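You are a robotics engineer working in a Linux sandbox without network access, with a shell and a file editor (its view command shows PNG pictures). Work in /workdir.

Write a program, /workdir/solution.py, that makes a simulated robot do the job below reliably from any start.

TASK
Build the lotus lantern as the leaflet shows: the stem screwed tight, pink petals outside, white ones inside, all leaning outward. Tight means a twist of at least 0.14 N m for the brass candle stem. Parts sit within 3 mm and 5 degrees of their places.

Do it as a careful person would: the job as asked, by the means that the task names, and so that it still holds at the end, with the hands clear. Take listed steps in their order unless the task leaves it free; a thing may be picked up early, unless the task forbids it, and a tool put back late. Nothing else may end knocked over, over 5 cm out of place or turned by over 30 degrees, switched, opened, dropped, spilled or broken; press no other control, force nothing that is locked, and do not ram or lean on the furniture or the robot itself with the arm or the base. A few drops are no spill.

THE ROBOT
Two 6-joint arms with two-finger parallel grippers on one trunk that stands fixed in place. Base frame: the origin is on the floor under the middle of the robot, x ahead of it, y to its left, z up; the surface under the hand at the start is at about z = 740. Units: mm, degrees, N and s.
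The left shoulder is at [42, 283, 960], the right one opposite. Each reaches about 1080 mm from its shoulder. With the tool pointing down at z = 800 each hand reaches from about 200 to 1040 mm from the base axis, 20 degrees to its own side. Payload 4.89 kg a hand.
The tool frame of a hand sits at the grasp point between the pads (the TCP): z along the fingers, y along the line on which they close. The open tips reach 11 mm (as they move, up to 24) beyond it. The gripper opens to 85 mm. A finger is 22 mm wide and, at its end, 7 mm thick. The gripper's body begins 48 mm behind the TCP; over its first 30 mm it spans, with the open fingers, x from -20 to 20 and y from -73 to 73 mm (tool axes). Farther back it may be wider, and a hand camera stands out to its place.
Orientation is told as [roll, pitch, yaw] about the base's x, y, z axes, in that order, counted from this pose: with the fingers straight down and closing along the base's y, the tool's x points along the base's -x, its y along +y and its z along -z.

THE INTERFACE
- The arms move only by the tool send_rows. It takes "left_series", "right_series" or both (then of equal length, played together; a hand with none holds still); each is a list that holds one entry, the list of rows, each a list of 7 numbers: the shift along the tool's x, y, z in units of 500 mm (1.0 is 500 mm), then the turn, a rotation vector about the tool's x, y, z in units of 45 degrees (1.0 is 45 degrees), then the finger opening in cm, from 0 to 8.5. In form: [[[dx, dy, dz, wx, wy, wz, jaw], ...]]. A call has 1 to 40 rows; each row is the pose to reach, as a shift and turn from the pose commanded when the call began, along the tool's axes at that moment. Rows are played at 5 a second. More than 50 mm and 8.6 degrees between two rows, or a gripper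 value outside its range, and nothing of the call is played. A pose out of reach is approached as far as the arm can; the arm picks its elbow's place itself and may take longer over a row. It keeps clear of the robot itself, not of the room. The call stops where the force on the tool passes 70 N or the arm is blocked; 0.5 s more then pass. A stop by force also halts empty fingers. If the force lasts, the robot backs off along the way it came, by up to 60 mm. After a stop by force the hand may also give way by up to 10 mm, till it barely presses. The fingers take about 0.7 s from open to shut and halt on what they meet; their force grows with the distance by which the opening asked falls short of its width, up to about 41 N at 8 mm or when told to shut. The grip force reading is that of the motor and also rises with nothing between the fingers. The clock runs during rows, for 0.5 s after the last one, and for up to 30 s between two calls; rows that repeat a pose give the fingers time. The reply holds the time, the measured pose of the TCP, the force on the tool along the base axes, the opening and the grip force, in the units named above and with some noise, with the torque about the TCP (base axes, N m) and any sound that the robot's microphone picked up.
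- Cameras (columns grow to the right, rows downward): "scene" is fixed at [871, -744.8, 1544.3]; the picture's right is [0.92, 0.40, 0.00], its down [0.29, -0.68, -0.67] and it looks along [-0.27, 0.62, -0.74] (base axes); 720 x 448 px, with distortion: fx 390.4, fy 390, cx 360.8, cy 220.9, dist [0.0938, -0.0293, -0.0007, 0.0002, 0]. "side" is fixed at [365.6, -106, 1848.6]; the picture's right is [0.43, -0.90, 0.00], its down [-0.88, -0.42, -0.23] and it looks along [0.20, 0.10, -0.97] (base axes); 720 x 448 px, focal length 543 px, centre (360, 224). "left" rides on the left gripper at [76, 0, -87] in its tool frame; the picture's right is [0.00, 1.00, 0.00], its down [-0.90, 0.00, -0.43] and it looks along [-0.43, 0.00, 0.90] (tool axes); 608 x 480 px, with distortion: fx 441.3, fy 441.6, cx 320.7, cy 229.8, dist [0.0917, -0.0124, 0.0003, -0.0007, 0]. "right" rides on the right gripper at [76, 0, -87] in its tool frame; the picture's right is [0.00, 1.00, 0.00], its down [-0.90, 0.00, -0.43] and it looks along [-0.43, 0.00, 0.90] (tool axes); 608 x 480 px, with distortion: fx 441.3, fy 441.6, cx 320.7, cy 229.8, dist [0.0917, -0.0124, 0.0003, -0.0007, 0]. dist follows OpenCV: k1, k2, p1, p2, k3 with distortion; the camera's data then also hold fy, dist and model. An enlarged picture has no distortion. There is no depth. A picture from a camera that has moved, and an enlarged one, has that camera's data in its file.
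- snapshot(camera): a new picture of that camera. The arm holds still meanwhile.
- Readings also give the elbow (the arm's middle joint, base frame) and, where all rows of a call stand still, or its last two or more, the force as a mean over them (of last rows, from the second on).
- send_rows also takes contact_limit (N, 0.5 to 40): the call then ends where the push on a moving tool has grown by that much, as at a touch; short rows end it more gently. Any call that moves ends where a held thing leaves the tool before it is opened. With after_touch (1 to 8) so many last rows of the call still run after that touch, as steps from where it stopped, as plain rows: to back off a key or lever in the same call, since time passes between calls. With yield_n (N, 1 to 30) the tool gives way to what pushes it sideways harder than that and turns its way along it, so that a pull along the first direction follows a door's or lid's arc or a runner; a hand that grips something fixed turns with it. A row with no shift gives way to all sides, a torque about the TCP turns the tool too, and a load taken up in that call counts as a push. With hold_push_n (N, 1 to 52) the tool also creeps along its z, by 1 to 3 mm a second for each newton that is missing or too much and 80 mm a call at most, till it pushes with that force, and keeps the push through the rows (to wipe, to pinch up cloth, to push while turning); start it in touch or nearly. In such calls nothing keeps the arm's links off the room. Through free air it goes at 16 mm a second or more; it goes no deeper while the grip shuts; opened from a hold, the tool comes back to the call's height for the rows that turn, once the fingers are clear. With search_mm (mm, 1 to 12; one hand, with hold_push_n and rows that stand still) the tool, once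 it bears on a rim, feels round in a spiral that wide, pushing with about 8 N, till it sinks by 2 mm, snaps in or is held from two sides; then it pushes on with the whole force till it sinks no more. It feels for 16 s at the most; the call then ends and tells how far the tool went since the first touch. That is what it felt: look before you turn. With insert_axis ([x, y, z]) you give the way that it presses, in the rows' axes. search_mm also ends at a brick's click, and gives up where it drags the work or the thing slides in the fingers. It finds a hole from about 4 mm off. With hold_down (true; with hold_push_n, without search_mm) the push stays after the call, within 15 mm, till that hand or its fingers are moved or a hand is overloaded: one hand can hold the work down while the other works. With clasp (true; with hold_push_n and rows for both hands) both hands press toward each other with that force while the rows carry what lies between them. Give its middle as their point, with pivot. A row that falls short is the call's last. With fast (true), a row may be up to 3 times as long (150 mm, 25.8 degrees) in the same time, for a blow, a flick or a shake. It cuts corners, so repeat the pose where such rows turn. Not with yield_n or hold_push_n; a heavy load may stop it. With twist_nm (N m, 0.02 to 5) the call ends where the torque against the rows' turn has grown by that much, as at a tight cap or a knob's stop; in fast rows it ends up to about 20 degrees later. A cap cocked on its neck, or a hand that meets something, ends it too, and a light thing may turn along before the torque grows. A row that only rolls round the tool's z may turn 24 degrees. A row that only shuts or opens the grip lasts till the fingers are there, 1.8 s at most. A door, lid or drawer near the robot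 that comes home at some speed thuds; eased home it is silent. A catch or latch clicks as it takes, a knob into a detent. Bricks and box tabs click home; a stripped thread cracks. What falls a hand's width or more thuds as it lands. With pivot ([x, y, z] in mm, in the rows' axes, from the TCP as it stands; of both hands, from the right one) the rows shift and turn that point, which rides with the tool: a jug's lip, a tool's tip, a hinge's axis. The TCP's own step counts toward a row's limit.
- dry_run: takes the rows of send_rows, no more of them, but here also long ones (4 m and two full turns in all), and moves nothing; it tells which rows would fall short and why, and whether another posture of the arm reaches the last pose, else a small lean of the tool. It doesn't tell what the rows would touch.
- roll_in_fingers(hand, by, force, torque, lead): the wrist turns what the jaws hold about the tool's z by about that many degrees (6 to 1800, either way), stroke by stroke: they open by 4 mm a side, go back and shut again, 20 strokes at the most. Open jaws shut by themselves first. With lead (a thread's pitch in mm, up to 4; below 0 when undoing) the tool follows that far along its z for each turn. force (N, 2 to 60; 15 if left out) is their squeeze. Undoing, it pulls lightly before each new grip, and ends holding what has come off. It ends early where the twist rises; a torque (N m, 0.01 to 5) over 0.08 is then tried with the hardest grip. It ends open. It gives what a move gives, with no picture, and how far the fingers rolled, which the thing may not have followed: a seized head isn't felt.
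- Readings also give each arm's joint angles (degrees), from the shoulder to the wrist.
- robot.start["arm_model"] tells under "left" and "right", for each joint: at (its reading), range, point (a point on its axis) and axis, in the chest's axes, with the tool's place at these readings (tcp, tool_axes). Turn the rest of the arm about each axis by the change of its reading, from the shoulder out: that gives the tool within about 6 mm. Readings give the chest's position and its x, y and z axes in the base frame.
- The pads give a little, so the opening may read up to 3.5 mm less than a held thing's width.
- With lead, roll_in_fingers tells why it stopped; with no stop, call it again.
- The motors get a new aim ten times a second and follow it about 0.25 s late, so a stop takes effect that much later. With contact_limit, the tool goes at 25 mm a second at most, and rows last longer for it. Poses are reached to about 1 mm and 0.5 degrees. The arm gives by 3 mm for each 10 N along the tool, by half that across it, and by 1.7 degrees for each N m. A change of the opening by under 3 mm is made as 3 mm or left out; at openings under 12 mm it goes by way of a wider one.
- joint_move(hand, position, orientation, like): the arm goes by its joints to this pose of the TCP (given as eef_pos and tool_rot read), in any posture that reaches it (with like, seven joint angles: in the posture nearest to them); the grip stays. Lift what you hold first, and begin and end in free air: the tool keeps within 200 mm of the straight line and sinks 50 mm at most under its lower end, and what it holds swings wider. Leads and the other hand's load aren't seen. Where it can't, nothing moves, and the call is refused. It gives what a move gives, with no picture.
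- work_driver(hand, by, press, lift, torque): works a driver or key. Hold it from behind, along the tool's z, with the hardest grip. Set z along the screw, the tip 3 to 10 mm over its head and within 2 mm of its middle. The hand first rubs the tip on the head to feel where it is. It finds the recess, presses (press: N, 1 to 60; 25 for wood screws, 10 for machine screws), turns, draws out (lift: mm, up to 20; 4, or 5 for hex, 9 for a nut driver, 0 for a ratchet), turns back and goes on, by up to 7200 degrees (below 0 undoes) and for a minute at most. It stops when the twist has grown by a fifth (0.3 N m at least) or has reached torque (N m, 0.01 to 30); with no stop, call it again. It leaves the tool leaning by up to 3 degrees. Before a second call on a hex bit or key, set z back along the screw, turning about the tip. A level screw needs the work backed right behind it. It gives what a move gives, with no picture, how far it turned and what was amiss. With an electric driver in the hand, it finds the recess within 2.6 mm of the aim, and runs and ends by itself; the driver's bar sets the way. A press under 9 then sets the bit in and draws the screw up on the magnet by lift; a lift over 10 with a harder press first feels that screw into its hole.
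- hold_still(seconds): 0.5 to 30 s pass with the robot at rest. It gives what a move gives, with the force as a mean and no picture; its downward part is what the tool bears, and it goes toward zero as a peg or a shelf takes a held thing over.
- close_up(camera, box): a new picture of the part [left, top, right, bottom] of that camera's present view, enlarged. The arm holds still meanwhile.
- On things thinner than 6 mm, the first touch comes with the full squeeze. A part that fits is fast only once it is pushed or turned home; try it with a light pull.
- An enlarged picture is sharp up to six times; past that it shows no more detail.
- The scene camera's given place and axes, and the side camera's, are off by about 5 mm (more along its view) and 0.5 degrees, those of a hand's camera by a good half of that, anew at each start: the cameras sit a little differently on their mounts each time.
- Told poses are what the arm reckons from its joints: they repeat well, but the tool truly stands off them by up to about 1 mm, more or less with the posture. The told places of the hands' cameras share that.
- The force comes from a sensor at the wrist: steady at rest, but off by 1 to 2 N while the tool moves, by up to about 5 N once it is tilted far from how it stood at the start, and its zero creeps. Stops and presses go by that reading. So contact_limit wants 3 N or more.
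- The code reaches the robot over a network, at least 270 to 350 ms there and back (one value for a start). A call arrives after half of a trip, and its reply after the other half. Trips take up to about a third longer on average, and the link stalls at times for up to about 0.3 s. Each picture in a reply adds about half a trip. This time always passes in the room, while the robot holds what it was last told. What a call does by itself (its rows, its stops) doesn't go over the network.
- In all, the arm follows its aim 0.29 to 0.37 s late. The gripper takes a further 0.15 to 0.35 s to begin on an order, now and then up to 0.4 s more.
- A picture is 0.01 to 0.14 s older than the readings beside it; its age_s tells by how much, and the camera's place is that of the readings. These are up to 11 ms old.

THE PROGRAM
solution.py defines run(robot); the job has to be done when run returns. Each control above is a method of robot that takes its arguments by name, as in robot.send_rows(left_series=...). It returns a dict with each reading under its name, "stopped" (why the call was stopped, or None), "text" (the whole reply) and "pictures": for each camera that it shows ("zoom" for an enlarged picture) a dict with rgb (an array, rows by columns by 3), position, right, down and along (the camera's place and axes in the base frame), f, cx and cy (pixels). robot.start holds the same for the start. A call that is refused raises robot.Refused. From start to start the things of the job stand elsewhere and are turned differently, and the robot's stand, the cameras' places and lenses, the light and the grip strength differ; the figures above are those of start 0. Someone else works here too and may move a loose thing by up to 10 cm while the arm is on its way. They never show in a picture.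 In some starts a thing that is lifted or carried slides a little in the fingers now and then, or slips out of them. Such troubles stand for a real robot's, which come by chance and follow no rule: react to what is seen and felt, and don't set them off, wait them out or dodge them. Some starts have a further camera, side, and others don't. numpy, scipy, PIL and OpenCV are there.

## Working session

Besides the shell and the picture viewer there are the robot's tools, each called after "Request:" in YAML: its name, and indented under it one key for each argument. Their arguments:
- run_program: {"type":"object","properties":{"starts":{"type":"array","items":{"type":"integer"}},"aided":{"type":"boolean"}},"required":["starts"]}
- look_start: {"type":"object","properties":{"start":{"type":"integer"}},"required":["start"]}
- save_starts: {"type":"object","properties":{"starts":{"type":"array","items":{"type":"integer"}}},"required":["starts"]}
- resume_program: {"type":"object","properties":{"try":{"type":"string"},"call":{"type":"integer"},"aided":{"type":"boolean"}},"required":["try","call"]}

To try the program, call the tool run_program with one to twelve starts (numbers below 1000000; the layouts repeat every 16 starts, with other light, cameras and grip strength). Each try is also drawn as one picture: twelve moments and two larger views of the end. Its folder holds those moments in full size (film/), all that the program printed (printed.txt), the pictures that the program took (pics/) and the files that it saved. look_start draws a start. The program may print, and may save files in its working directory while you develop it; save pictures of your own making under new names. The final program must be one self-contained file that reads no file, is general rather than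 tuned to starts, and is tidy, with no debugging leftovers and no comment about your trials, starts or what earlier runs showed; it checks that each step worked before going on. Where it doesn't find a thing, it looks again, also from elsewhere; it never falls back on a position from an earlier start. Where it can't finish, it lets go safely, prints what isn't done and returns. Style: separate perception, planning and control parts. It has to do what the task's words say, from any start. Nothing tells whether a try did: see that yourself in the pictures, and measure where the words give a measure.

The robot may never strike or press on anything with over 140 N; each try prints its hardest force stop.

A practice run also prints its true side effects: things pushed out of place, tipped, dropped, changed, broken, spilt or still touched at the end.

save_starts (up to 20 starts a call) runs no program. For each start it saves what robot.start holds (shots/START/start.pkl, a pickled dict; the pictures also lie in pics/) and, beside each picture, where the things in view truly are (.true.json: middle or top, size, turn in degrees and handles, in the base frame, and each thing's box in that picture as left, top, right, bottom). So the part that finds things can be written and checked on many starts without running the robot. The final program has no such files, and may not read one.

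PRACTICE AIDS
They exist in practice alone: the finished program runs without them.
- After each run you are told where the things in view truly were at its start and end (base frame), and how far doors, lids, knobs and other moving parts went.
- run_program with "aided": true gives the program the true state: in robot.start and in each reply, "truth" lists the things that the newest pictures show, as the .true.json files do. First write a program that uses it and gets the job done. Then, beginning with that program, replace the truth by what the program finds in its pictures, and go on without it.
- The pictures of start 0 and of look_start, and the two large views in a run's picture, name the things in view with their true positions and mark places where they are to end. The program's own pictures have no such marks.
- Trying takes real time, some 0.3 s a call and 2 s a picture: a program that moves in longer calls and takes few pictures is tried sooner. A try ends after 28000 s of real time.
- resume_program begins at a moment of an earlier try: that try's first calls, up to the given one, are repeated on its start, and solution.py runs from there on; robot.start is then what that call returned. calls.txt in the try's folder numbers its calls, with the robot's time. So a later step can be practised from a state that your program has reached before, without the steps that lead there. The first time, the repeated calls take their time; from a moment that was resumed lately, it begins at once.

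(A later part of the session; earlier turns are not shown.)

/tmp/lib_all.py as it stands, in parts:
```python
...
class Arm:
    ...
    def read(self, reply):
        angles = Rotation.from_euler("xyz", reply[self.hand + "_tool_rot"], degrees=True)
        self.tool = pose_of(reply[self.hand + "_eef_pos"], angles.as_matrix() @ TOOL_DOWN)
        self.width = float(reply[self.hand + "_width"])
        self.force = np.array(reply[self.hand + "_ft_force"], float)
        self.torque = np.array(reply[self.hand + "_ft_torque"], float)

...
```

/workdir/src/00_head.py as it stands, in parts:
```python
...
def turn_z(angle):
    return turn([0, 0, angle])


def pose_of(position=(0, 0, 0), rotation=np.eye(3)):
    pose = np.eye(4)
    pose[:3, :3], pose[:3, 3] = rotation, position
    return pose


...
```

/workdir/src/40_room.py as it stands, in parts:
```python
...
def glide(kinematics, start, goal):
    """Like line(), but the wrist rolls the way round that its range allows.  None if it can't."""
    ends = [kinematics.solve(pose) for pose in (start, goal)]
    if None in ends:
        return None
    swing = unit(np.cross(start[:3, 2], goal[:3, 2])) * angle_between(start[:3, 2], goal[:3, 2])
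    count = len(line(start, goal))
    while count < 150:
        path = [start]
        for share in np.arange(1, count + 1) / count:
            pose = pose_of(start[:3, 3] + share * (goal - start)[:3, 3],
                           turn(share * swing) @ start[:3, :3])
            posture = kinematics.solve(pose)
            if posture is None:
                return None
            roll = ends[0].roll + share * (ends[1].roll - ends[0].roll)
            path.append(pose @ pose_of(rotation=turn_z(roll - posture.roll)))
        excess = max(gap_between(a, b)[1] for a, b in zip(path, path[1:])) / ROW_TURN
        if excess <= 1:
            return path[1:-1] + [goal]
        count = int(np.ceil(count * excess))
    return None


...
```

```bash
cd /workdir && cat dev/lib.py dev/t_plan.py dev/t_find.py dev/xl.py dev/x7.py dev/build.sh; cat dev/x4.py dev/x6.py
```

```text
import glob,os,pickle,json,sys
_src=''.join(open(f).read()+'\n' for f in sorted(glob.glob('/workdir/src/*.py')))
open('/tmp/lib_all.py','w').write(_src)
exec(compile(_src,'/tmp/lib_all.py','exec'))
np.set_printoptions(precision=2,suppress=True,linewidth=170)
def view_of(pic,hand,pos,opening=85,mount=CAMERA_MOUNT):
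    Rc=Rotation.from_matrix(np.c_[pic['right'],pic['down'],pic['along']]).as_matrix()
    return View(pic,hand,pose_of(pos,Rc@CAMERA_MOUNT[:3,:3].T),opening,mount)
def draw(view,shape,pose,im=None,k=1):
    if im is None: im=cv2.resize(view.rgb[:,:,::-1],None,fx=k,fy=k,interpolation=cv2.INTER_CUBIC)
    e=shape.edges(transform(inverse(pose),view.eye)); P=transform(pose,e.points); ok=e.visible&view.sees(P)
    for p,w in zip(view.project(P)[ok],e.weight[ok]):
        cv2.circle(im,tuple((((p+.5)*k-.5)*16).astype(int)),14,(255,0,0) if w==1 else (0,255,0) if w<.5 else (0,0,255),-1,cv2.LINE_AA,4)
    return im
def load_view(f):
    d,extra=pickle.load(open(f+'.pkl','rb')); v=View.__new__(View); v.__dict__.update(d); return v,extra
def truth_pose(colour,c,yaw,phi):
    ctr=np.array([0,69/2-1.75,75/2]) if colour=='pink' else np.array([0,25/2-1.75,93/2])
    R=turn_z(yaw)@turn_x(phi); return pose_of(np.array(c)-R@ctr,R)
def rpy(p): return Rotation.from_matrix(p[:3,:3]).as_euler('xyz',degrees=True)
def montage(ims,cols,out,k=1):
    h,w=ims[0].shape[:2]; ims=[cv2.resize(i,(int(w*k),int(h*k)),interpolation=cv2.INTER_AREA) for i in ims]
    ims+= [ims[0]*0]*(-len(ims)%cols)
    cv2.imwrite(out,np.vstack([np.hstack(ims[i:i+cols]) for i in range(0,len(ims),cols)]))
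def survey(n):
    f=glob.glob('/workdir/runs/00[78]_start%d/survey.pkl'%(n+16))[0]
    return [view_of(p,h,e) for h,p,e,r in pickle.load(open(f,'rb'))]
def truths(n):
    T={}
    for f in glob.glob('/workdir/shots/%d/pics/*.true.json'%(n%16)):
        for t in json.load(open(f))['things']: T[(t['name'],tuple(t['centre']))]=t
    return list(T.values())
def ctr_of(p):
    if p.kind in PETAL: return transform(p.pose,[0,69/2-1.75,75/2] if p.kind=='pink' else [0,25/2-1.75,93/2])
    return p.pose[:3,3]-[0,0,SHAPE[p.kind].height/2]
def compare(p,T):
    c=ctr_of(p); t=min([t for t in T if p.kind in t['name']],key=lambda t:np.linalg.norm(c-t['centre']))
    d=c-t['centre']
    if p.kind in PETAL: return np.linalg.norm(d[:2]),d[2],wrap(azimuth(p.pose[:3,0])-t['yaw']),angle_between(p.pose[:3,2],UP)-t['tilt']
    return np.linalg.norm(d[:2]),d[2],0,0
def unpack(d):
    v=View.__new__(View); v.__dict__.update(d); return v
def calibrated(n):
    f='/tmp/cal%d.pkl'%n
    vs,cal,base,truth=pickle.load(open(glob.glob('/workdir/runs/01[45]_start%d/survey.pkl'%(n+32))[0],'rb'))
    vs=[unpack(d) for d in vs]; cal=[unpack(d) for d in cal]
    if not os.path.exists(f): pickle.dump(calibrate(cal,base),open(f,'wb'))
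    m,base,k=pickle.load(open(f,'rb'))
    for v in vs+cal: v.pose=v.tool@m[v.hand]
    return vs,cal,base,m,k
def scene_of(n):
    f='/tmp/scene%d.pkl'%n
    if not os.path.exists(f):
        vs,cal,base,m,k=calibrated(n); sc=Scene(base,find_leaflet(vs,base),find_racks(vs))
        sc.loose=[find_round(k,vs,sc) for k in ROUND]
        for k in PETAL: sc.loose+=find_petals(k,vs,sc)
        pickle.dump((sc.base,sc.leaflet,[(RACKS.index(s),p) for s,p in sc.racks],[(p.kind,p.pose,p.support) for p in sc.loose]),open(f,'wb'))
    b,l,r,ps=pickle.load(open(f,'rb')); sc=Scene(b,l,[(RACKS[i],p) for i,p in r],[Part(*p) for p in ps]); sc.outline_ground(); return sc
def kin_of(n):
    st=pickle.load(open('/workdir/shots/%d/start.pkl'%n,'rb'))
    return {h:Kinematics(h,st['arm_model'][h],np.array(st['chest position'],float)) for h in HANDS}
exec(open('/workdir/dev/lib.py').read())
import time
for n in map(int,sys.argv[1:]):
    sc=scene_of(n); P=Planner(kin_of(n)); out=[]; t0=time.process_time()
    for kind in SHAPE:
        while sc.free_places(kind) and len(out)<25:
            job=P.next_job(sc,kind)
            if job is None: out.append('STUCK '+kind+str([p.middle.round() for p in sc.loose if p.kind==kind])); break
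            p=job.pick; sc.loose.remove(p.part)
            s='%s:%s%s%d%s(%.0f)'%(p.part.kind[0],p.hand[0].upper(),p.grip.style[0],p.grip.angle,'' if p.grip.camera_inside else 'o',p.cost)
            if job.place is None:
                pose=P.resting_place(sc,p.hand,Load(p.part.kind,inverse(p.tool)@p.part.pose,p.grip.width),p.part.middle)
                s+='ASIDE%s'%(None if pose is None else (p.part.middle[:2].round(),pose[:3,3].round(),round(pitch_of(pose))),)
                if pose is not None: sc.loose.append(Part(p.part.kind,pose))
            else:
                if job.second_grip: s+='>%d%s'%(job.second_grip.angle,'' if job.second_grip.camera_inside else 'o')
                if kind in PETAL:
                    h=OTHER[p.hand] if job.second_grip else p.hand
                    c=P.setting_cost(sc,Room(sc),h,(job.second_grip or p.grip).load,job.place)
                    if c>1: s+='[%.0f]'%c
                sc.filled.append(job.place)
            out.append(s)
    print(n,'%.0fs'%(time.process_time()-t0),' '.join(out),flush=True)
exec(open('/workdir/dev/lib.py').read())
import time
ims=[]
for n in map(int,sys.argv[1:]):
    vs=calibrated(n)[0]; T=truths(n); t0=time.process_time()
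    base=find_base(vs); tb=[t for t in T if 'base' in t['name']][0]
    leaf=find_leaflet(vs,base); racks=find_racks(vs); t1=time.process_time()
    ro=Scene(base,leaf,racks)
    rs=[find_round(k,vs,ro) for k in ROUND]; t2=time.process_time()
    ps=[p for k in PETAL for p in find_petals(k,vs,ro)]; t3=time.process_time()
    if 0:print(n,'base',None if base is None else (base[:2,3]-tb['centre'][:2],round(wrap(azimuth(base[:3,0])-tb['yaw'],60),1)),'leaf',leaf[:2,3].round(),round(azimuth(leaf[:3,0])),'racks',[(int(s.half[1]),p[:2,3].round(),round(azimuth(p[:3,0]))) for s,p in racks],'t %.1f %.1f %.1f'%(t1-t0,t2-t1,t3-t2))
    print(n,' '.join('%s %.2f(%.0f,%.0f)'%(p.kind[0],p.support,*compare(p,T)[:2]) if p else 'NONE' for p in rs),'|',len(ps),' '.join('%s%.2f%s'%(p.kind[0],p.support,'' if (np.abs(compare(p,T))<[6,5,4,6]).all() else '!(%.0f,%.0f,%.0f,%.0f)'%compare(p,T)) for p in ps))
    maps=[top_view(v,750) for v in vs]; im=(sum(c*s[...,None] for c,s in maps)/np.maximum(sum(s*1. for c,s in maps),1)[...,None]*120).clip(0,255).astype(np.uint8)[...,::-1].copy()
    px=lambda P:((np.array(P)[:,:2]-MAP_CORNER)/MAP_STEP)[:,::-1].round().astype(int)
    for P,col in [(transform(p,s.points),(255,0,0)) for s,p in racks]+[(transform(leaf,LEAFLET.edges(0).points),(0,0,255))]+[(transform(p.pose,PETAL[p.kind].wire),(0,160,0)) for p in ps]+[(p.cloud,(255,0,255)) for p in rs if p]:
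        for q in px(P): cv2.circle(im,tuple(map(int,q)),1,col,-1)
    ims.append(np.ascontiguousarray(im[::-1,::-1][40:460,30:]))
montage(ims,3,'v/find_%s.png'%sys.argv[1],.9)
import pickle,json
np.set_printoptions(precision=2,suppress=True,linewidth=170)
def look_pose(target,az,el,dist,mount=CAMERA_MOUNT):
    a,e=np.radians([az,el]); z=np.array([np.cos(a)*np.cos(e),np.sin(a)*np.cos(e),-np.sin(e)]); y=np.array([np.cos(a)*np.sin(e),np.sin(a)*np.sin(e),np.cos(e)])
    return pose_of(np.array(target)-z*dist,np.c_[np.cross(y,z),y,z])@inverse(mount)
def down(p,yaw=0): return pose_of(p,turn_z(yaw)@TOOL_DOWN)
def draw(view,shape,pose,im=None,k=1):
    if im is None: im=cv2.resize(view.rgb[:,:,::-1],None,fx=k,fy=k,interpolation=cv2.INTER_CUBIC)
    e=shape.edges(transform(inverse(pose),view.eye)); P=transform(pose,e.points); ok=e.visible&view.sees(P)
    for p,w in zip(view.project(P)[ok],e.weight[ok]):
        cv2.circle(im,tuple((((p+.5)*k-.5)*16).astype(int)),14,(255,0,0) if w==1 else (0,255,0) if w<.5 else (0,0,255),-1,cv2.LINE_AA,4)
    return im
def save(name,view,extra=None):
    cv2.imwrite(name+'.png',view.rgb[:,:,::-1]); pickle.dump((dict(view.__dict__),extra),open(name+'.pkl','wb'))
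def truth_of(robot):
    return [t for t in robot.start['truth']]
def rep(b,hand,tag):
    a=b.arms[hand]; print('%s t=%.0f'%(tag,b.reply['time_s']),a.tool[:3,3],turn_vector(a.tool[:3,:3]@TOOL_DOWN),'w',a.width,b.reply[hand+'_grip_force'],'F',a.force,'T',a.torque,b.reply['stopped'] or '')
def calib(b,base,hands=HANDS):
    views=[]
    for h in hands:
        home=b.arms[h].aim
        for az,el,d in ((0,64.5,280),(70,80,240),(-70,55,240)):
            b.move(h,look_pose(base[:3,3],az,el,d),settle=2)
            views.append(b.look(h,transform(base,circle(88))))
        b.move(h,home)
    m,base,n=calibrate(views,base)
    for h in hands: b.arms[h].mount=m[h]
    print('calib',n,base[:3,3],azimuth(base[:3,0]),[(v[:3,3],turn_vector(CAMERA_MOUNT[:3,:3].T@v[:3,:3])) for v in m.values()])
    pickle.dump((m,base),open('calib.pkl','wb'))
    return base
def see_base(b,h,base,name=None):
    v=b.look(h,transform(base,circle(90)))
    f=fit_shape(BASE,[v],base,base,[5,5,.2,.01,.01,5],(5,3,2,1,.6))
    print('base',f.pose[:3,3],azimuth(f.pose[:3,0]),f.support)
    if name: save(name,v)
    return f.pose
class Proxy:
    def __init__(s,robot,n):
        s.robot=robot; s.start=pickle.load(open('/workdir/shots/%d/start.pkl'%n,'rb')); s.start.update({k:v for k,v in robot.hold_still(seconds=0.5).items() if k!='pictures'})
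    def __getattr__(s,k): return getattr(s.robot,k)
def resumed(robot,n,cal):
    b=Body(Proxy(robot,n)); m,base=pickle.load(open('/workdir/runs/%s/calib.pkl'%cal,'rb'))
    for h in HANDS: b.arms[h].mount=m[h]
    return b,base
def truth_pose(colour,c,yaw,phi):
    ctr=np.array([0,69/2-1.75,75/2]) if colour=='pink' else np.array([0,25/2-1.75,93/2])
    R=turn_z(yaw)@turn_x(phi); return pose_of(np.array(c)-R@ctr,R)
def edge_grip(colour,beta,deeper):
    # tool pose in the petal frame: y across, camera (tool +x) on the inner side (-y)
    z=np.array([0,-np.sin(np.radians(beta)),-np.cos(np.radians(beta))]); x=np.array([0,-np.cos(np.radians(beta)),np.sin(np.radians(beta))])
    S=PETAL[colour]
    return pose_of(S.waist-z*(finger_reach(S.width)-deeper),np.c_[x,np.cross(z,x),z])
def rpy(p): return Rotation.from_matrix(p[:3,:3]).as_euler('xyz',degrees=True)
def go(b,h,goal,**kw):
    # go by the wrist roll that stays inside the joint range
    a=b.arms[h]; path=path_to(a.aim,goal); j=[a.kinematics.solve(p) for p in [a.aim]+path]
    j7=np.array([q[0][5] for q in j])
    if np.abs(np.diff(j7)).max()>90:
        k=np.abs(np.diff(j7)).argmax(); mid=blend(a.aim,goal,.5)@pose_of(rotation=turn_z(180))
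        b.move(h,mid)
    r=b.move(h,goal,**kw)
    if r: rep(b,h,'STOP '+r[:30])
    return r
def any_grip(anchor,width,beta,deeper,flip=1):
    z=np.array([0,-np.sin(np.radians(beta)),-np.cos(np.radians(beta))]); x=flip*np.array([0,-np.cos(np.radians(beta)),np.sin(np.radians(beta))])
    return pose_of(np.array(anchor)-z*(finger_reach(width)-deeper),np.c_[x,np.cross(z,x),z])
def fit_held(S,v,guess,name=None,reaches=(4,3,2,1,.6)):
    f=fit_shape(S,[v],guess,pose_of(transform(guess,S.waist),guess[:3,:3]),[3,3,3,5,3,3],reaches)
    if name: cv2.imwrite(name+'.png',draw(v,S,f.pose))
    print(name,round(f.support,2),f.values); return f.pose
def camera_pose(eye,tilt):
    return look_pose(np.array(eye),0,90-tilt,0)
def run(robot):
    b=Body(robot); views=[]
    for x,t in ((680,22),(540,12),(400,7)):
        b.play({h:path_to(b.arms[h].aim,camera_pose([x,y,1280],t)) for h,y in (('left',230),('right',-330))},settle=2)
        views+=[b.look(h) for h in HANDS]
    base=find_base(views)
    b.play({'left':path_to(b.arms['left'].aim,down([480,400,1050])),'right':path_to(b.arms['right'].aim,down([480,-450,1050]))})
    cal=[]
    for h in HANDS:
        home=b.arms[h].aim
        for az,el,d in ((0,64.5,280),(70,80,240),(-70,55,240)):
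            b.move(h,look_pose(base[:3,3],az,el,d),settle=2)
            cal.append(b.look(h,transform(base,circle(88))))
        if h=='left': b.move(h,home)
    keep=('rgb','hand','tool','opening','pose','focal','centre','distortion','size')
    pickle.dump([[{k:v.__dict__[k] for k in keep} for v in vs] for vs in (views,cal)]+[base,robot.start['truth']],open('survey.pkl','wb'))
#!/bin/bash
# usage: dev/build.sh [extra files] -> solution.py
cd /workdir
python3 - "$@" <<'P'
import glob,sys
parts=[open(f).read().strip('\n') for f in sorted(glob.glob('src/*.py'))+sys.argv[1:]]
open('solution.py','w').write('\n\n\n'.join(parts)+'\n')
P
python3 -m py_compile solution.py && wc -l solution.py
def run(robot):
    b,base=resumed(robot,0,'009_start0'); R=b.arms['right']; L=b.arms['left']
    L.opening=0
    base=base@pose_of(rotation=turn_z(-8))
    S=PETAL['pink']; G=edge_grip('pink',-20,9)
    slots=[slot_pose(base,'pink',i) for i in range(6)]
    i=int(np.argmin([abs(wrap(azimuth(s[:3,1])-90)) for s in slots])); slot=slots[i]
    for k in range(4):
        b.move('left',shifted(L.aim,[0,0,-1]),settle=2); rep(b,'left','push')
        v=b.look('left'); p=fit_held(S,v,v.tool@inverse(G)); print((inverse(slot)@p)[:3,3],rpy(inverse(slot)@p))
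    b.move('left',shifted(L.aim,[0,0,3]),settle=1); rep(b,'left','ease')
    b.set_fingers('left',64); b.move('left',backed(L.aim,60),settle=2)
    v=b.look('left',transform(p,S.cloud)); p=fit_held(S,v,p,'pink_free'); print((inverse(slot)@p)[:3,3],rpy(inverse(slot)@p)); save('pink_free0',v,p)
    go(b,'left',down([520,350,1000]),opening=85)
    S=PETAL['white']; P=truth_pose('white',[514,-105,746],7,109)
    A=any_grip([0,0,7],15,109,6.5,-1)
    go(b,'right',backed(P@A,60),settle=2); v=b.look('right',transform(P,S.cloud*1.15)); save('wt',v,P)
    f=fit_shape(S,[v],P,pose_of(transform(P,S.waist)),[5,5,.5,1,1,5],(4,3,2,1,.6)); print(f.support,f.values); cv2.imwrite('white_table.png',draw(v,S,f.pose)); P=f.pose
    b.set_fingers('right',28)
    T=P@A; T[2,3]=740+1.5+finger_reach(15)
    b.move('right',backed(T,10)); b.move('right',T,step=3,contact_limit=4); rep(b,'right','at white')
    b.set_fingers('right',0); rep(b,'right','white'); A=inverse(P)@T
    b.move('right',shifted(R.aim,[0,0,100]),step=20,settle=2)
    v=b.look('right'); p=fit_held(S,v,v.tool@inverse(A),'white_A'); A=inverse(p)@v.tool; save('wa',v,p)
    H=pose_of([480,0,870],turn_z(180)@turn_x(62))
    B=any_grip(S.waist,42,15,9)
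    go(b,'right',H@A,settle=2); rep(b,'right','held')
    t=transform(H,[0,10,45])
    for i,(az,el) in enumerate([(-90,20),(-60,10),(-30,25),(-10,45),(-120,20)]):
        go(b,'left',look_pose(t,az,el,290),settle=2); v=b.look('left',t+box_corners([-35]*3,[35]*3)); save('out%d'%i,v,R.tool@inverse(A))
    go(b,'left',backed(H@B,120)); b.move('left',backed(H@B,50),settle=2)
    v=b.look('left',transform(H,S.cloud*1.1)); p=fit_held(S,v,H,'white_B0'); save('wb0',v,p)
    b.set_fingers('left',56); b.move('left',p@B,step=10); rep(b,'left','B at'); rep(b,'right','A')
    b.set_fingers('left',0); rep(b,'left','B shut'); rep(b,'right','A')
    b.set_fingers('right',35); b.move('right',backed(R.aim,60)); rep(b,'left','B alone')
    v=b.look('left'); p=fit_held(S,v,p,'white_B1'); held=inverse(v.tool)@p
    go(b,'right',down([480,-300,1000]),opening=85)
    H=pose_of([560,100,930],turn_z(180)@turn_x(0))
    go(b,'left',H@inverse(held),settle=2); v=b.look('left',transform(H,S.cloud*1.1)); p=fit_held(S,v,H,'white_B2'); save('wb2',v,p);  held=inverse(v.tool)@p
    t=transform(H,[0,10,45])
    for i,(az,el) in enumerate([(90,15),(50,10),(20,5),(0,15),(125,15)]):
        go(b,'right',look_pose(t,az,el,290),settle=2); save('outb%d'%i,b.look('right',t+box_corners([-35]*3,[35]*3)),p)
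    go(b,'right',look_pose(t,60,15,290))
    go(b,'right',down([520,-300,1000]))
    slots=[slot_pose(base,'white',i) for i in range(6)]
    i=int(np.argmin([abs(wrap(azimuth(s[:3,1])-120)) for s in slots])); slot=slots[i]
    go(b,'left',shifted(slot,[0,0,80])@inverse(held)); b.move('left',shifted(slot,[0,0,5])@inverse(held),step=20,settle=2)
    v=b.look('left'); save('hover',v)
    p=fit_held(S,v,v.tool@held,None,(2,1,.6))
    hid=lambda pts,eye:S.hides(transform(inverse(p),pts),transform(inverse(p),eye))
    g=fit_shape(BASE,[v],base,base,[3,3,.2,.01,.01,3],(3,2,1,.6),hid); print(g.support,g.values)
    cv2.imwrite('hover_fit.png',draw(v,BASE,g.pose,draw(v,S,p,k=2),k=2))
    slot=slot_pose(g.pose,'white',i); held=inverse(v.tool)@p
    for k in range(5):
        b.move('left',shifted(slot,[0,0,6-3*(k%2)])@inverse(held),settle=1)
        e=(inverse(slot)@L.tool@held)[:3,3]; print(e)
        if np.abs(e[:2]).max()<.25: break
    b.move('left',shifted(slot,[0,0,-22])@inverse(held),step=1.5,contact_limit=4); rep(b,'left','ins'); print((inverse(slot)@L.tool@held)[:3,3])
    v=b.look('left'); save('inserted',v)
    p=fit_held(S,v,v.tool@held); print((inverse(slot)@p)[:3,3],rpy(inverse(slot)@p))
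    b.set_fingers('left',50); b.move('left',backed(L.aim,70),settle=2)
    v=b.look('left',transform(p,S.cloud)); p=fit_held(S,v,p,'white_free'); print((inverse(slot)@p)[:3,3],rpy(inverse(slot)@p)); save('white_free0',v,p)
def run(robot):
    b=Body(robot); R=b.arms['right']; L=b.arms['left']
    T=[t for t in json.load(open('/workdir/shots/3/pics/000_scene.true.json'))['things'] if t['name']=='lantern base'][0]
    b.play({'left':path_to(L.aim,down([520,380,1000])),'right':path_to(R.aim,down([450,-500,1000]))})
    base=calib(b,pose_of(T['centre'][:2]+[763],turn_z(T['yaw'])),['left'])
    S=PETAL['pink']; P=truth_pose('pink',[571,306,781],-90,-4)
    G=edge_grip('pink',-20,9)
    go(b,'left',backed(P@G,70),opening=85,settle=2); v=b.look('left',transform(P,S.cloud*1.15))
    P=fit_held(S,v,P,'p0'); print(P[:3,3],rpy(P))
    b.set_fingers('left',68)
    b.move('left',backed(P@G,12)); b.move('left',P@G,step=4,contact_limit=4); rep(b,'left','at pink')
    b.set_fingers('left',0); rep(b,'left','pink')
    b.move('left',shifted(L.aim,20*P[:3,2]),step=5); rep(b,'left','out'); b.move('left',shifted(L.aim,[0,0,80]),step=20)
    slots=[slot_pose(base,'pink',i) for i in range(6)]
    i=int(np.argmin([abs(wrap(azimuth(s[:3,1])-20)) for s in slots])); slot=slots[i]; held=inverse(G)
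    go(b,'left',shifted(slot,[0,0,70])@inverse(held)); b.move('left',shifted(slot,[0,0,12])@inverse(held),step=20,settle=2)
    v=b.look('left'); held=inverse(v.tool)@fit_held(S,v,v.tool@held)
    for dx,dy in [(0,0),(0,.6),(0,-.6),(0,1),(0,-1),(0,1.5),(0,-1.5),(.7,0),(-.7,0),(1.2,0),(-1.2,0),(0,0)]:
        b.move('left',slot@pose_of([dx,dy,4])@inverse(held),step=10,settle=2)
        v=b.look('left'); p=fit_held(S,v,v.tool@held,None,(2,1,.6)); held=inverse(v.tool)@p
        hid=lambda pts,eye:S.hides(transform(inverse(p),pts),transform(inverse(p),eye))
        g=fit_shape(BASE,[v],base,base,[3,3,.2,.01,.01,3],(3,2,1,.6),hid); slot=slot_pose(g.pose,'pink',i)
        b.move('left',slot@pose_of([dx,dy,1.5])@inverse(held),settle=1); e0=(inverse(slot)@L.tool@held)[:3,3]
        b.move('left',slot@pose_of([dx,dy,-18])@inverse(held),step=1.5,contact_limit=3)
        print('try',dx,dy,'base',g.values[:3],'before',e0,'after',(inverse(slot)@L.tool@held)[:3,3],L.force)
        b.move('left',shifted(L.aim,[0,0,3.5-(inverse(slot)@L.tool@held)[2,3]]),step=5)
    b.move('left',slot@pose_of([0,0,-18])@inverse(held),step=1.5,contact_limit=8); print((inverse(slot)@L.tool@held)[:3,3],L.force)
    b.set_fingers('left',64); b.move('left',backed(L.aim,60),settle=2); p=slot@pose_of([0,0,-14],turn_x(-4))
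    v=b.look('left',transform(p,S.cloud*1.1)); p=fit_held(S,v,p,'pink_free'); print((inverse(slot)@p)[:3,3],rpy(inverse(slot)@p))
```

View /workdir/start0/pics/000_scene.png

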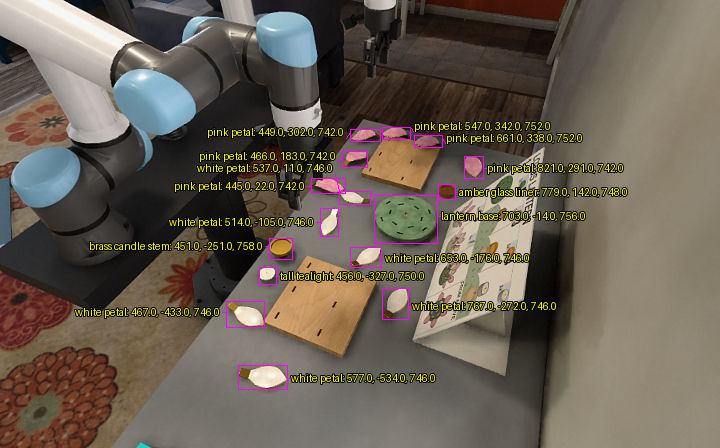

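```bash
cd /workdir && python3 - <<'P'
import re
f='src/40_room.py'; s=open(f).read()
s=s.replace("path.append(pose @ pose_of(rotation=turn_z(roll - posture.roll)))","path.append(pose @ pose_of(rotation=turn_z((roll - posture.roll) * kinematics.mirror[1])))")
open(f,'w').write(s)
P
export OMP_NUM_THREADS=1
(timeout 550 python3 dev/t_plan.py 0 1 2 3 4 5 6 7 > /tmp/p0.txt 2>&1 &
timeout 550 python3 dev/t_plan.py 8 9 10 11 12 13 14 15 > /tmp/p1.txt 2>&1; wait); cat /tmp/p0.txt /tmp/p1.txt
```

```text
0 25s s:Rr0(-1) l:Lr0(-1) t:Rr0(-1) w:Lt109o(1)ASIDE(array([527.,  11.]), array([768., 166., 750.]), 109) p:Lw-20(-0) p:Lw-20(-1) p:Lw-20(2) p:Lw-20(1) p:Lw-30(7) p:La-35o(3)ASIDE(array([543., 339.]), array([645., 242., 762.]), -48) p:Rw-30(4) w:Rt109o(1)>15 w:Rt109o(0)>15[2] w:Rt133o(6)>15 w:Lt109o(1)>15[9] w:Rt109o(-0)>15[9] w:Rt109o(-1)>15[9]
1 13s s:Rr0(-1) l:Lr0(-1) t:Lr0(-0) p:Lw-20(-1) p:Lw-20(-1) p:Lw-20(-1) p:Lw-20(-1) p:Rw-20(1) p:Lw-10(7) w:Lt109o(2)>15 w:Rt109o(0)>15 w:Rt109o(-0)>15[9] w:Rt109o(0)>15[9] w:Rt109o(-1)>15[9] w:Rt109o(-0)>15[9]
2 48s s:Rr0(-1) l:Lr0(-0) t:Rr0(-0) w:Ra88o(-0)ASIDENone p:Lw-20(-1) p:Lw-20(-1) p:Lw-20(-1) p:Lw-20(-2) p:La-35o(4)ASIDE(array([624., 372.]), array([818., 287., 742.]), -48) p:Lw-20(-1) p:La-37o(4)ASIDE(array([723., 280.]), array([818., 213., 742.]), -48) p:Lw-20o(13) w:Rt109o(1)>15 w:Rt109o(1)>15 w:Rt109o(-0)>15[9] w:Ra91o(11)ASIDENone STUCK white[array([ 555., -257.,  753.])]
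3 63s s:Rr0(-2) l:Rr0(-0) t:Lr0(-0) p:La-36o(5)ASIDE(array([697., 129.]), array([645., 229., 762.]), -48) p:Lw-30(2) p:Lw-20(-1) p:Lw-20(-1) p:Lw-20(-1) p:Lw-20(1) p:La-35o(4)ASIDE(array([539., 232.]), array([768., 164., 742.]), -48) p:Lw-20o(13) w:Rt109o(1)>15 w:Rt109o(1)>15 w:Rw5(15) w:Rt109(2)>15[9] w:Rt109o(-1)>15[9] w:Ra92o(1)ASIDENone STUCK white[]
4 37s s:Rr0(-0) l:Lr0(-0) t:Rr-30(-1) w:Rt109(2)ASIDE(array([ 435., -241.]), array([ 669., -266.,  750.]), 109) p:Rw-20(-0) p:Lw-20(-0) p:Lw-20(-1) p:Lw-20(1) p:La-36o(4)ASIDE(array([518., 259.]), array([571., 192., 762.]), -48) p:Lw-30(2) p:Lt-36o(16)ASIDE(array([640.,  80.]), array([546., 179., 762.]), -48) p:Lw-30(3) w:Rt109o(0)>15 w:Rt109o(1)>15 w:Rt97o(1)>15 w:Rt109o(-0)>15[9] w:Lt109o(3)>15[9] w:La109o(4)ASIDE(array([ 356., -310.]), array([400.,   1., 750.]), 109) w:Lt109o(1)>15[9]
5 58s s:Rr0(-1) l:Lr0(-0) t:Rr0(0) p:Lw-20(3) p:Rw-20(-0) p:Lw-20(-1) p:Lw-20(13) p:La-36o(4)ASIDE(array([527., 275.]), array([669., 188., 742.]), -48) p:Lw-20(-1) p:La-37o(4)ASIDE(array([420., 293.]), array([669., 188., 742.]), -48) p:Lw-20o(13) w:Rt109o(-0)>15 w:Rt109o(2)>15 w:Rw35(11)[9] w:Lt109o(3)>15[9] w:Rt97o(3)>15[9] STUCK white[array([ 568., -231.,  743.])]
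6 21s s:Rr0(-1) l:Rr0(-0) t:Rr0(-0) p:Lw-20(-0) p:Lw-20(-1) p:Lw-20(-1) p:Lw-30(2) p:Lw-40(14) p:La-34o(3)ASIDE(array([574., 320.]), array([669., 188., 742.]), -48) p:Lw-20(-1)[2] w:Rt109o(-1)>15 w:Rt109o(-0)>15[9] w:Lt133(9)>15[9] w:Lt109o(3)>15 w:Rt109o(2)>15[9] STUCK white[array([545.,  48., 743.])]
7 87s s:Rr0(-0) l:Lr0(-0) t:Lr0(-0) w:Rt109o(1)ASIDE(array([ 632., -137.]), array([ 669., -118.,  750.]), 109) p:La-48o(-1)ASIDE(array([627., 184.]), array([517., 344., 762.]), -48) p:La-34o(4)ASIDE(array([508., 196.]), array([ 496., -279.,  762.]), -48) p:Lw-30(2) p:Rw-30(2) p:Lw-20(-1) p:Lw-20(-2) p:Lt-60o(6)ASIDE(array([645., 287.]), array([546., 238., 762.]), -48) p:Lw-30(2) STUCK pink[array([520., 459., 754.])] w:Rt109o(1)>15 w:Lt109o(2)>15 w:Lt109o(3)>15[9] w:Rt109(1)>15[9] w:Lt133o(7)>15[9] w:Ra109o(2)ASIDE(array([ 356., -153.]), array([ 345., -172.,  750.]), 109) w:Rt109o(1)>15[9]
8 46s s:Rr0(-0) l:Lr0(-0) t:Rr0(-0) w:Rt109o(1)ASIDE(array([ 816., -111.]), array([ 842., -118.,  750.]), 109) p:Lw-20(-1) p:Lw-20(-1) p:Lw-20(-1) p:Lw-40(6) p:Lt-60o(7)ASIDE(array([530., 187.]), array([ 525., -149.,  742.]), -48) p:Rw-20(-0) p:La-34o(3)ASIDE(array([584., 296.]), array([818., 238., 742.]), -48) p:Lw-20(-1) w:Rt109o(1)>15 w:Rt109o(1)>15 w:Rt109o(0)>15[9] w:Rt109o(-1)>15[9] w:Ra109o(2)ASIDE(array([ 455., -177.]), array([496., -69., 750.]), 109) w:Lt109o(2)>15[9] w:Ra109o(2)ASIDE(array([ 507., -220.]), array([ 496., -143.,  750.]), 109) w:Lt109o(2)>15[9]
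9 27s s:Rr0(-1) l:Rr0(-0) t:Lr0(-0) w:Rt109o(1)ASIDE(array([ 744., -228.]), array([ 818., -192.,  750.]), 109) p:Lw-20(-0) p:Lw-20(-1) p:Lw-40(7) p:Lw-20(-1) p:La-72o(4)ASIDE(array([494.,  16.]), array([818.,  16., 742.]), -48) p:Lw-20(-0) STUCK pink[array([644., 234., 765.])] w:Rt109o(1)>15 w:Lt109o(3)>15 w:Rt109o(-1)>15 w:Rt109o(-0)>15[9] w:Rt109(1)>15[9] w:Ra93o(-2)ASIDENone STUCK white[]
10 46s s:Rr0(-0) l:Lr0(-1) t:Rr0(-0) p:Rw-20(0) p:Lw-30(7) p:Lw-20(-1) p:La-35o(4)ASIDE(array([594., 300.]), array([496., 115., 742.]), -48) p:Lw-20(-1) p:La-35o(4)ASIDE(array([701., 327.]), array([842., 126., 742.]), -48) p:Lw-20(-0) p:La-37o(5)ASIDE(array([771., 225.]), array([842., 126., 742.]), -48) p:Lw-20o(14) w:Rt109o(0)>15 w:Lt121o(6)>15 w:Rt109o(0)>15 w:Rt109o(-0)>15[9] w:Rt109o(-1)>15[9] w:Ra92o(-2)ASIDENone STUCK white[]
11 24s s:Rr0(-0) l:Lr0(-1) t:Lr0(-0) p:Lw-20(-1) p:Lw-20(-1) p:Lw-20(-0) p:Lw-30(2) p:La-35o(4)ASIDE(array([597., 384.]), array([496., 262., 742.]), -48) p:Lw-20(-1) p:La-34o(4)ASIDE(array([726., 223.]), array([496., 238., 742.]), -48) p:Rw-40(7) w:Rw35(12) w:Rt109o(1)>15 w:Rt97o(2)>15[9] w:Rt109o(-0)>15[9] w:Rt109o(-0)>15[9] w:Ra109o(2)ASIDE(array([ 503., -141.]), array([ 399., -176.,  750.]), 109) w:Rt109o(1)>15[9]
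12 63s s:Rr0(-1) l:Rr0(-0) t:Lr0(-0) p:La-35o(4)ASIDE(array([638., 140.]), array([ 451., -198.,  742.]), -48) p:Rw-20(-1) p:Lw-20(-1) p:Lw-30(2) p:Lw-20(-2) p:Rw-20(2) p:La-36o(4)ASIDE(array([623., 275.]), array([719., 188., 742.]), -48) p:Lw-20(-1) w:Rt109o(1)>15 w:Rt133o(5)>15 w:Rt109o(0)>15[9] w:Rt109o(0)>15[9] w:Rt109o(2)>15[9] STUCK white[array([ 518., -455.,  752.])]
13 26s s:Rr0(-0) l:Lr0(-1) t:Rr0(-1) w:Lt109o(1)ASIDE(array([414.,  93.]), array([301., 125., 750.]), 109) p:Lw-20(-1) p:Lw-10(0) p:Lw-20(-1) p:Lw-10(3) p:Lw-40(11) p:Lt-35o(12)ASIDE(array([550., 185.]), array([620., 164., 742.]), -48) p:Lw-20(-1)[2] w:Rw35(12) w:Lt109o(1)>15 w:Rt109o(1)>15[9] w:Lt109o(2)>15[9] w:Rt109o(-0)>15[9] w:La93o(1)ASIDENone STUCK white[]
14 138s s:Rr0(-0) l:Lr0(-0) t:Lr-30(-0) p:Rw-20(1) p:Lw-20(-1) p:Lw-40(7) p:Lt-60o(6)ASIDE(array([641., 414.]), array([595., 262., 762.]), -48) p:Lw-30(2) p:La-36o(4)ASIDE(array([678., 246.]), array([595., 302., 762.]), -48) p:Lw-30(2) p:Lt-60o(7)ASIDE(array([675., 139.]), array([620., 249., 762.]), -48) p:Lw-30(2) w:Rt109o(1)>15 w:Rt109o(1)>15 w:Rt109o(1)>15[9] w:Rt109o(0)>15[9] w:Rt97o(2)>15[9] w:Rt109o(0)>15[9]
15 94s s:Rr0(-0) l:Lr0(-1) t:Rr0(-0) w:Rt109o(1)ASIDE(array([ 861., -146.]), array([ 867., -474.,  750.]), 109) p:Lw-20(-0) p:Lw-20(-1) p:La-37o(4)ASIDE(array([802., 240.]), array([744., 139., 762.]), -48) p:Lw-30(2) p:La-36o(4)ASIDE(array([678., 256.]), array([768., 192., 762.]), -48) p:Lw-30(2) p:Rt-60o(8)ASIDE(array([641.,  31.]), array([743.,  94., 762.]), -48) p:Rw-30(3) STUCK pink[array([751.,  25., 754.])] w:Lt109o(2)>15 w:Rt109o(0)>15 w:Lt109o(3)>15[9] w:Rt109o(-0)>15[9] w:Rt109o(-1)>15[9] w:Ra92o(8)ASIDENone STUCK white[]
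```

```bash
cd /workdir && export OMP_NUM_THREADS=1 && (python3 dev/t_find.py 2 3 5 6 7 9 > /tmp/f0.txt 2>&1 & python3 dev/t_find.py 10 12 13 14 15 4 > /tmp/f1.txt 2>&1; wait); cat /tmp/f0.txt /tmp/f1.txt
```

```text
2 s 0.78(1,-1) l 0.89(2,-0) t 0.93(0,0) | 12 p0.60 p0.58 p0.58 p0.56 p0.54 p0.50 w0.66 w0.64 w0.64 w0.62 w0.57 w0.47
3 s 0.67(1,-1) l 0.84(1,-1) t 0.98(1,-0) | 12 p0.66 p0.64 p0.60 p0.60 p0.60 p0.56 w0.81 w0.68 w0.64 w0.60 w0.60 w0.58
5 s 0.84(1,1) l 0.85(0,-1) t 0.98(0,0) | 12 p0.68 p0.61 p0.58 p0.58 p0.53 p0.42!(2,7,-6,-13) w0.80 w0.66 w0.65 w0.63 w0.61 w0.60
6 s 0.72(3,-0) l 0.88(1,-0) t 0.95(1,-1) | 12 p0.66 p0.65 p0.65 p0.61 p0.58 p0.54 w0.63 w0.62 w0.60 w0.59 w0.59 w0.44
7 s 0.80(1,-1) l 0.90(1,0) t 0.99(1,-0) | 12 p0.72 p0.66 p0.62 p0.60 p0.60 p0.55 w0.66 w0.64 w0.64 w0.61 w0.61 w0.42
9 s 0.88(1,0) l 0.81(0,-1) t 0.87(0,-1) | 12 p0.62 p0.58 p0.57 p0.53 p0.52 p0.48 w0.68 w0.66 w0.65 w0.64 w0.63 w0.62
10 s 0.77(1,-1) l 0.88(1,0) t 0.69(1,-1) | 12 p0.63 p0.58 p0.51 p0.48 p0.46 p0.41 w0.64 w0.59 w0.53 w0.52 w0.51 w0.50
12 s 0.85(1,0) l 0.91(1,-1) t 0.96(0,-0) | 12 p0.66 p0.64 p0.62 p0.62 p0.59 p0.52 w0.68 w0.66 w0.66 w0.63 w0.63 w0.62
13 s 0.86(1,-0) l 0.94(1,-0) t 0.99(1,0) | 12 p0.65 p0.64 p0.62 p0.62 p0.59 p0.52 w0.75 w0.67 w0.65 w0.63 w0.58 w0.56
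14 s 0.85(1,-1) l 0.93(1,-0) t 0.97(2,0) | 12 p0.63 p0.63 p0.63 p0.62 p0.61 p0.59 w0.65 w0.64 w0.63 w0.63 w0.62 w0.57
15 s 0.86(1,-2) l 0.91(1,0) t 0.96(1,-1) | 12 p0.64 p0.64 p0.62 p0.61 p0.60 p0.57 w0.71 w0.66 w0.65 w0.64 w0.64 w0.64
4 s 0.89(1,-0) l 0.93(0,-0) t 0.97(1,-1) | 12 p0.69 p0.65 p0.61 p0.60 p0.58 p0.54 w0.65 w0.65 w0.64 w0.62 w0.62 w0.51
```

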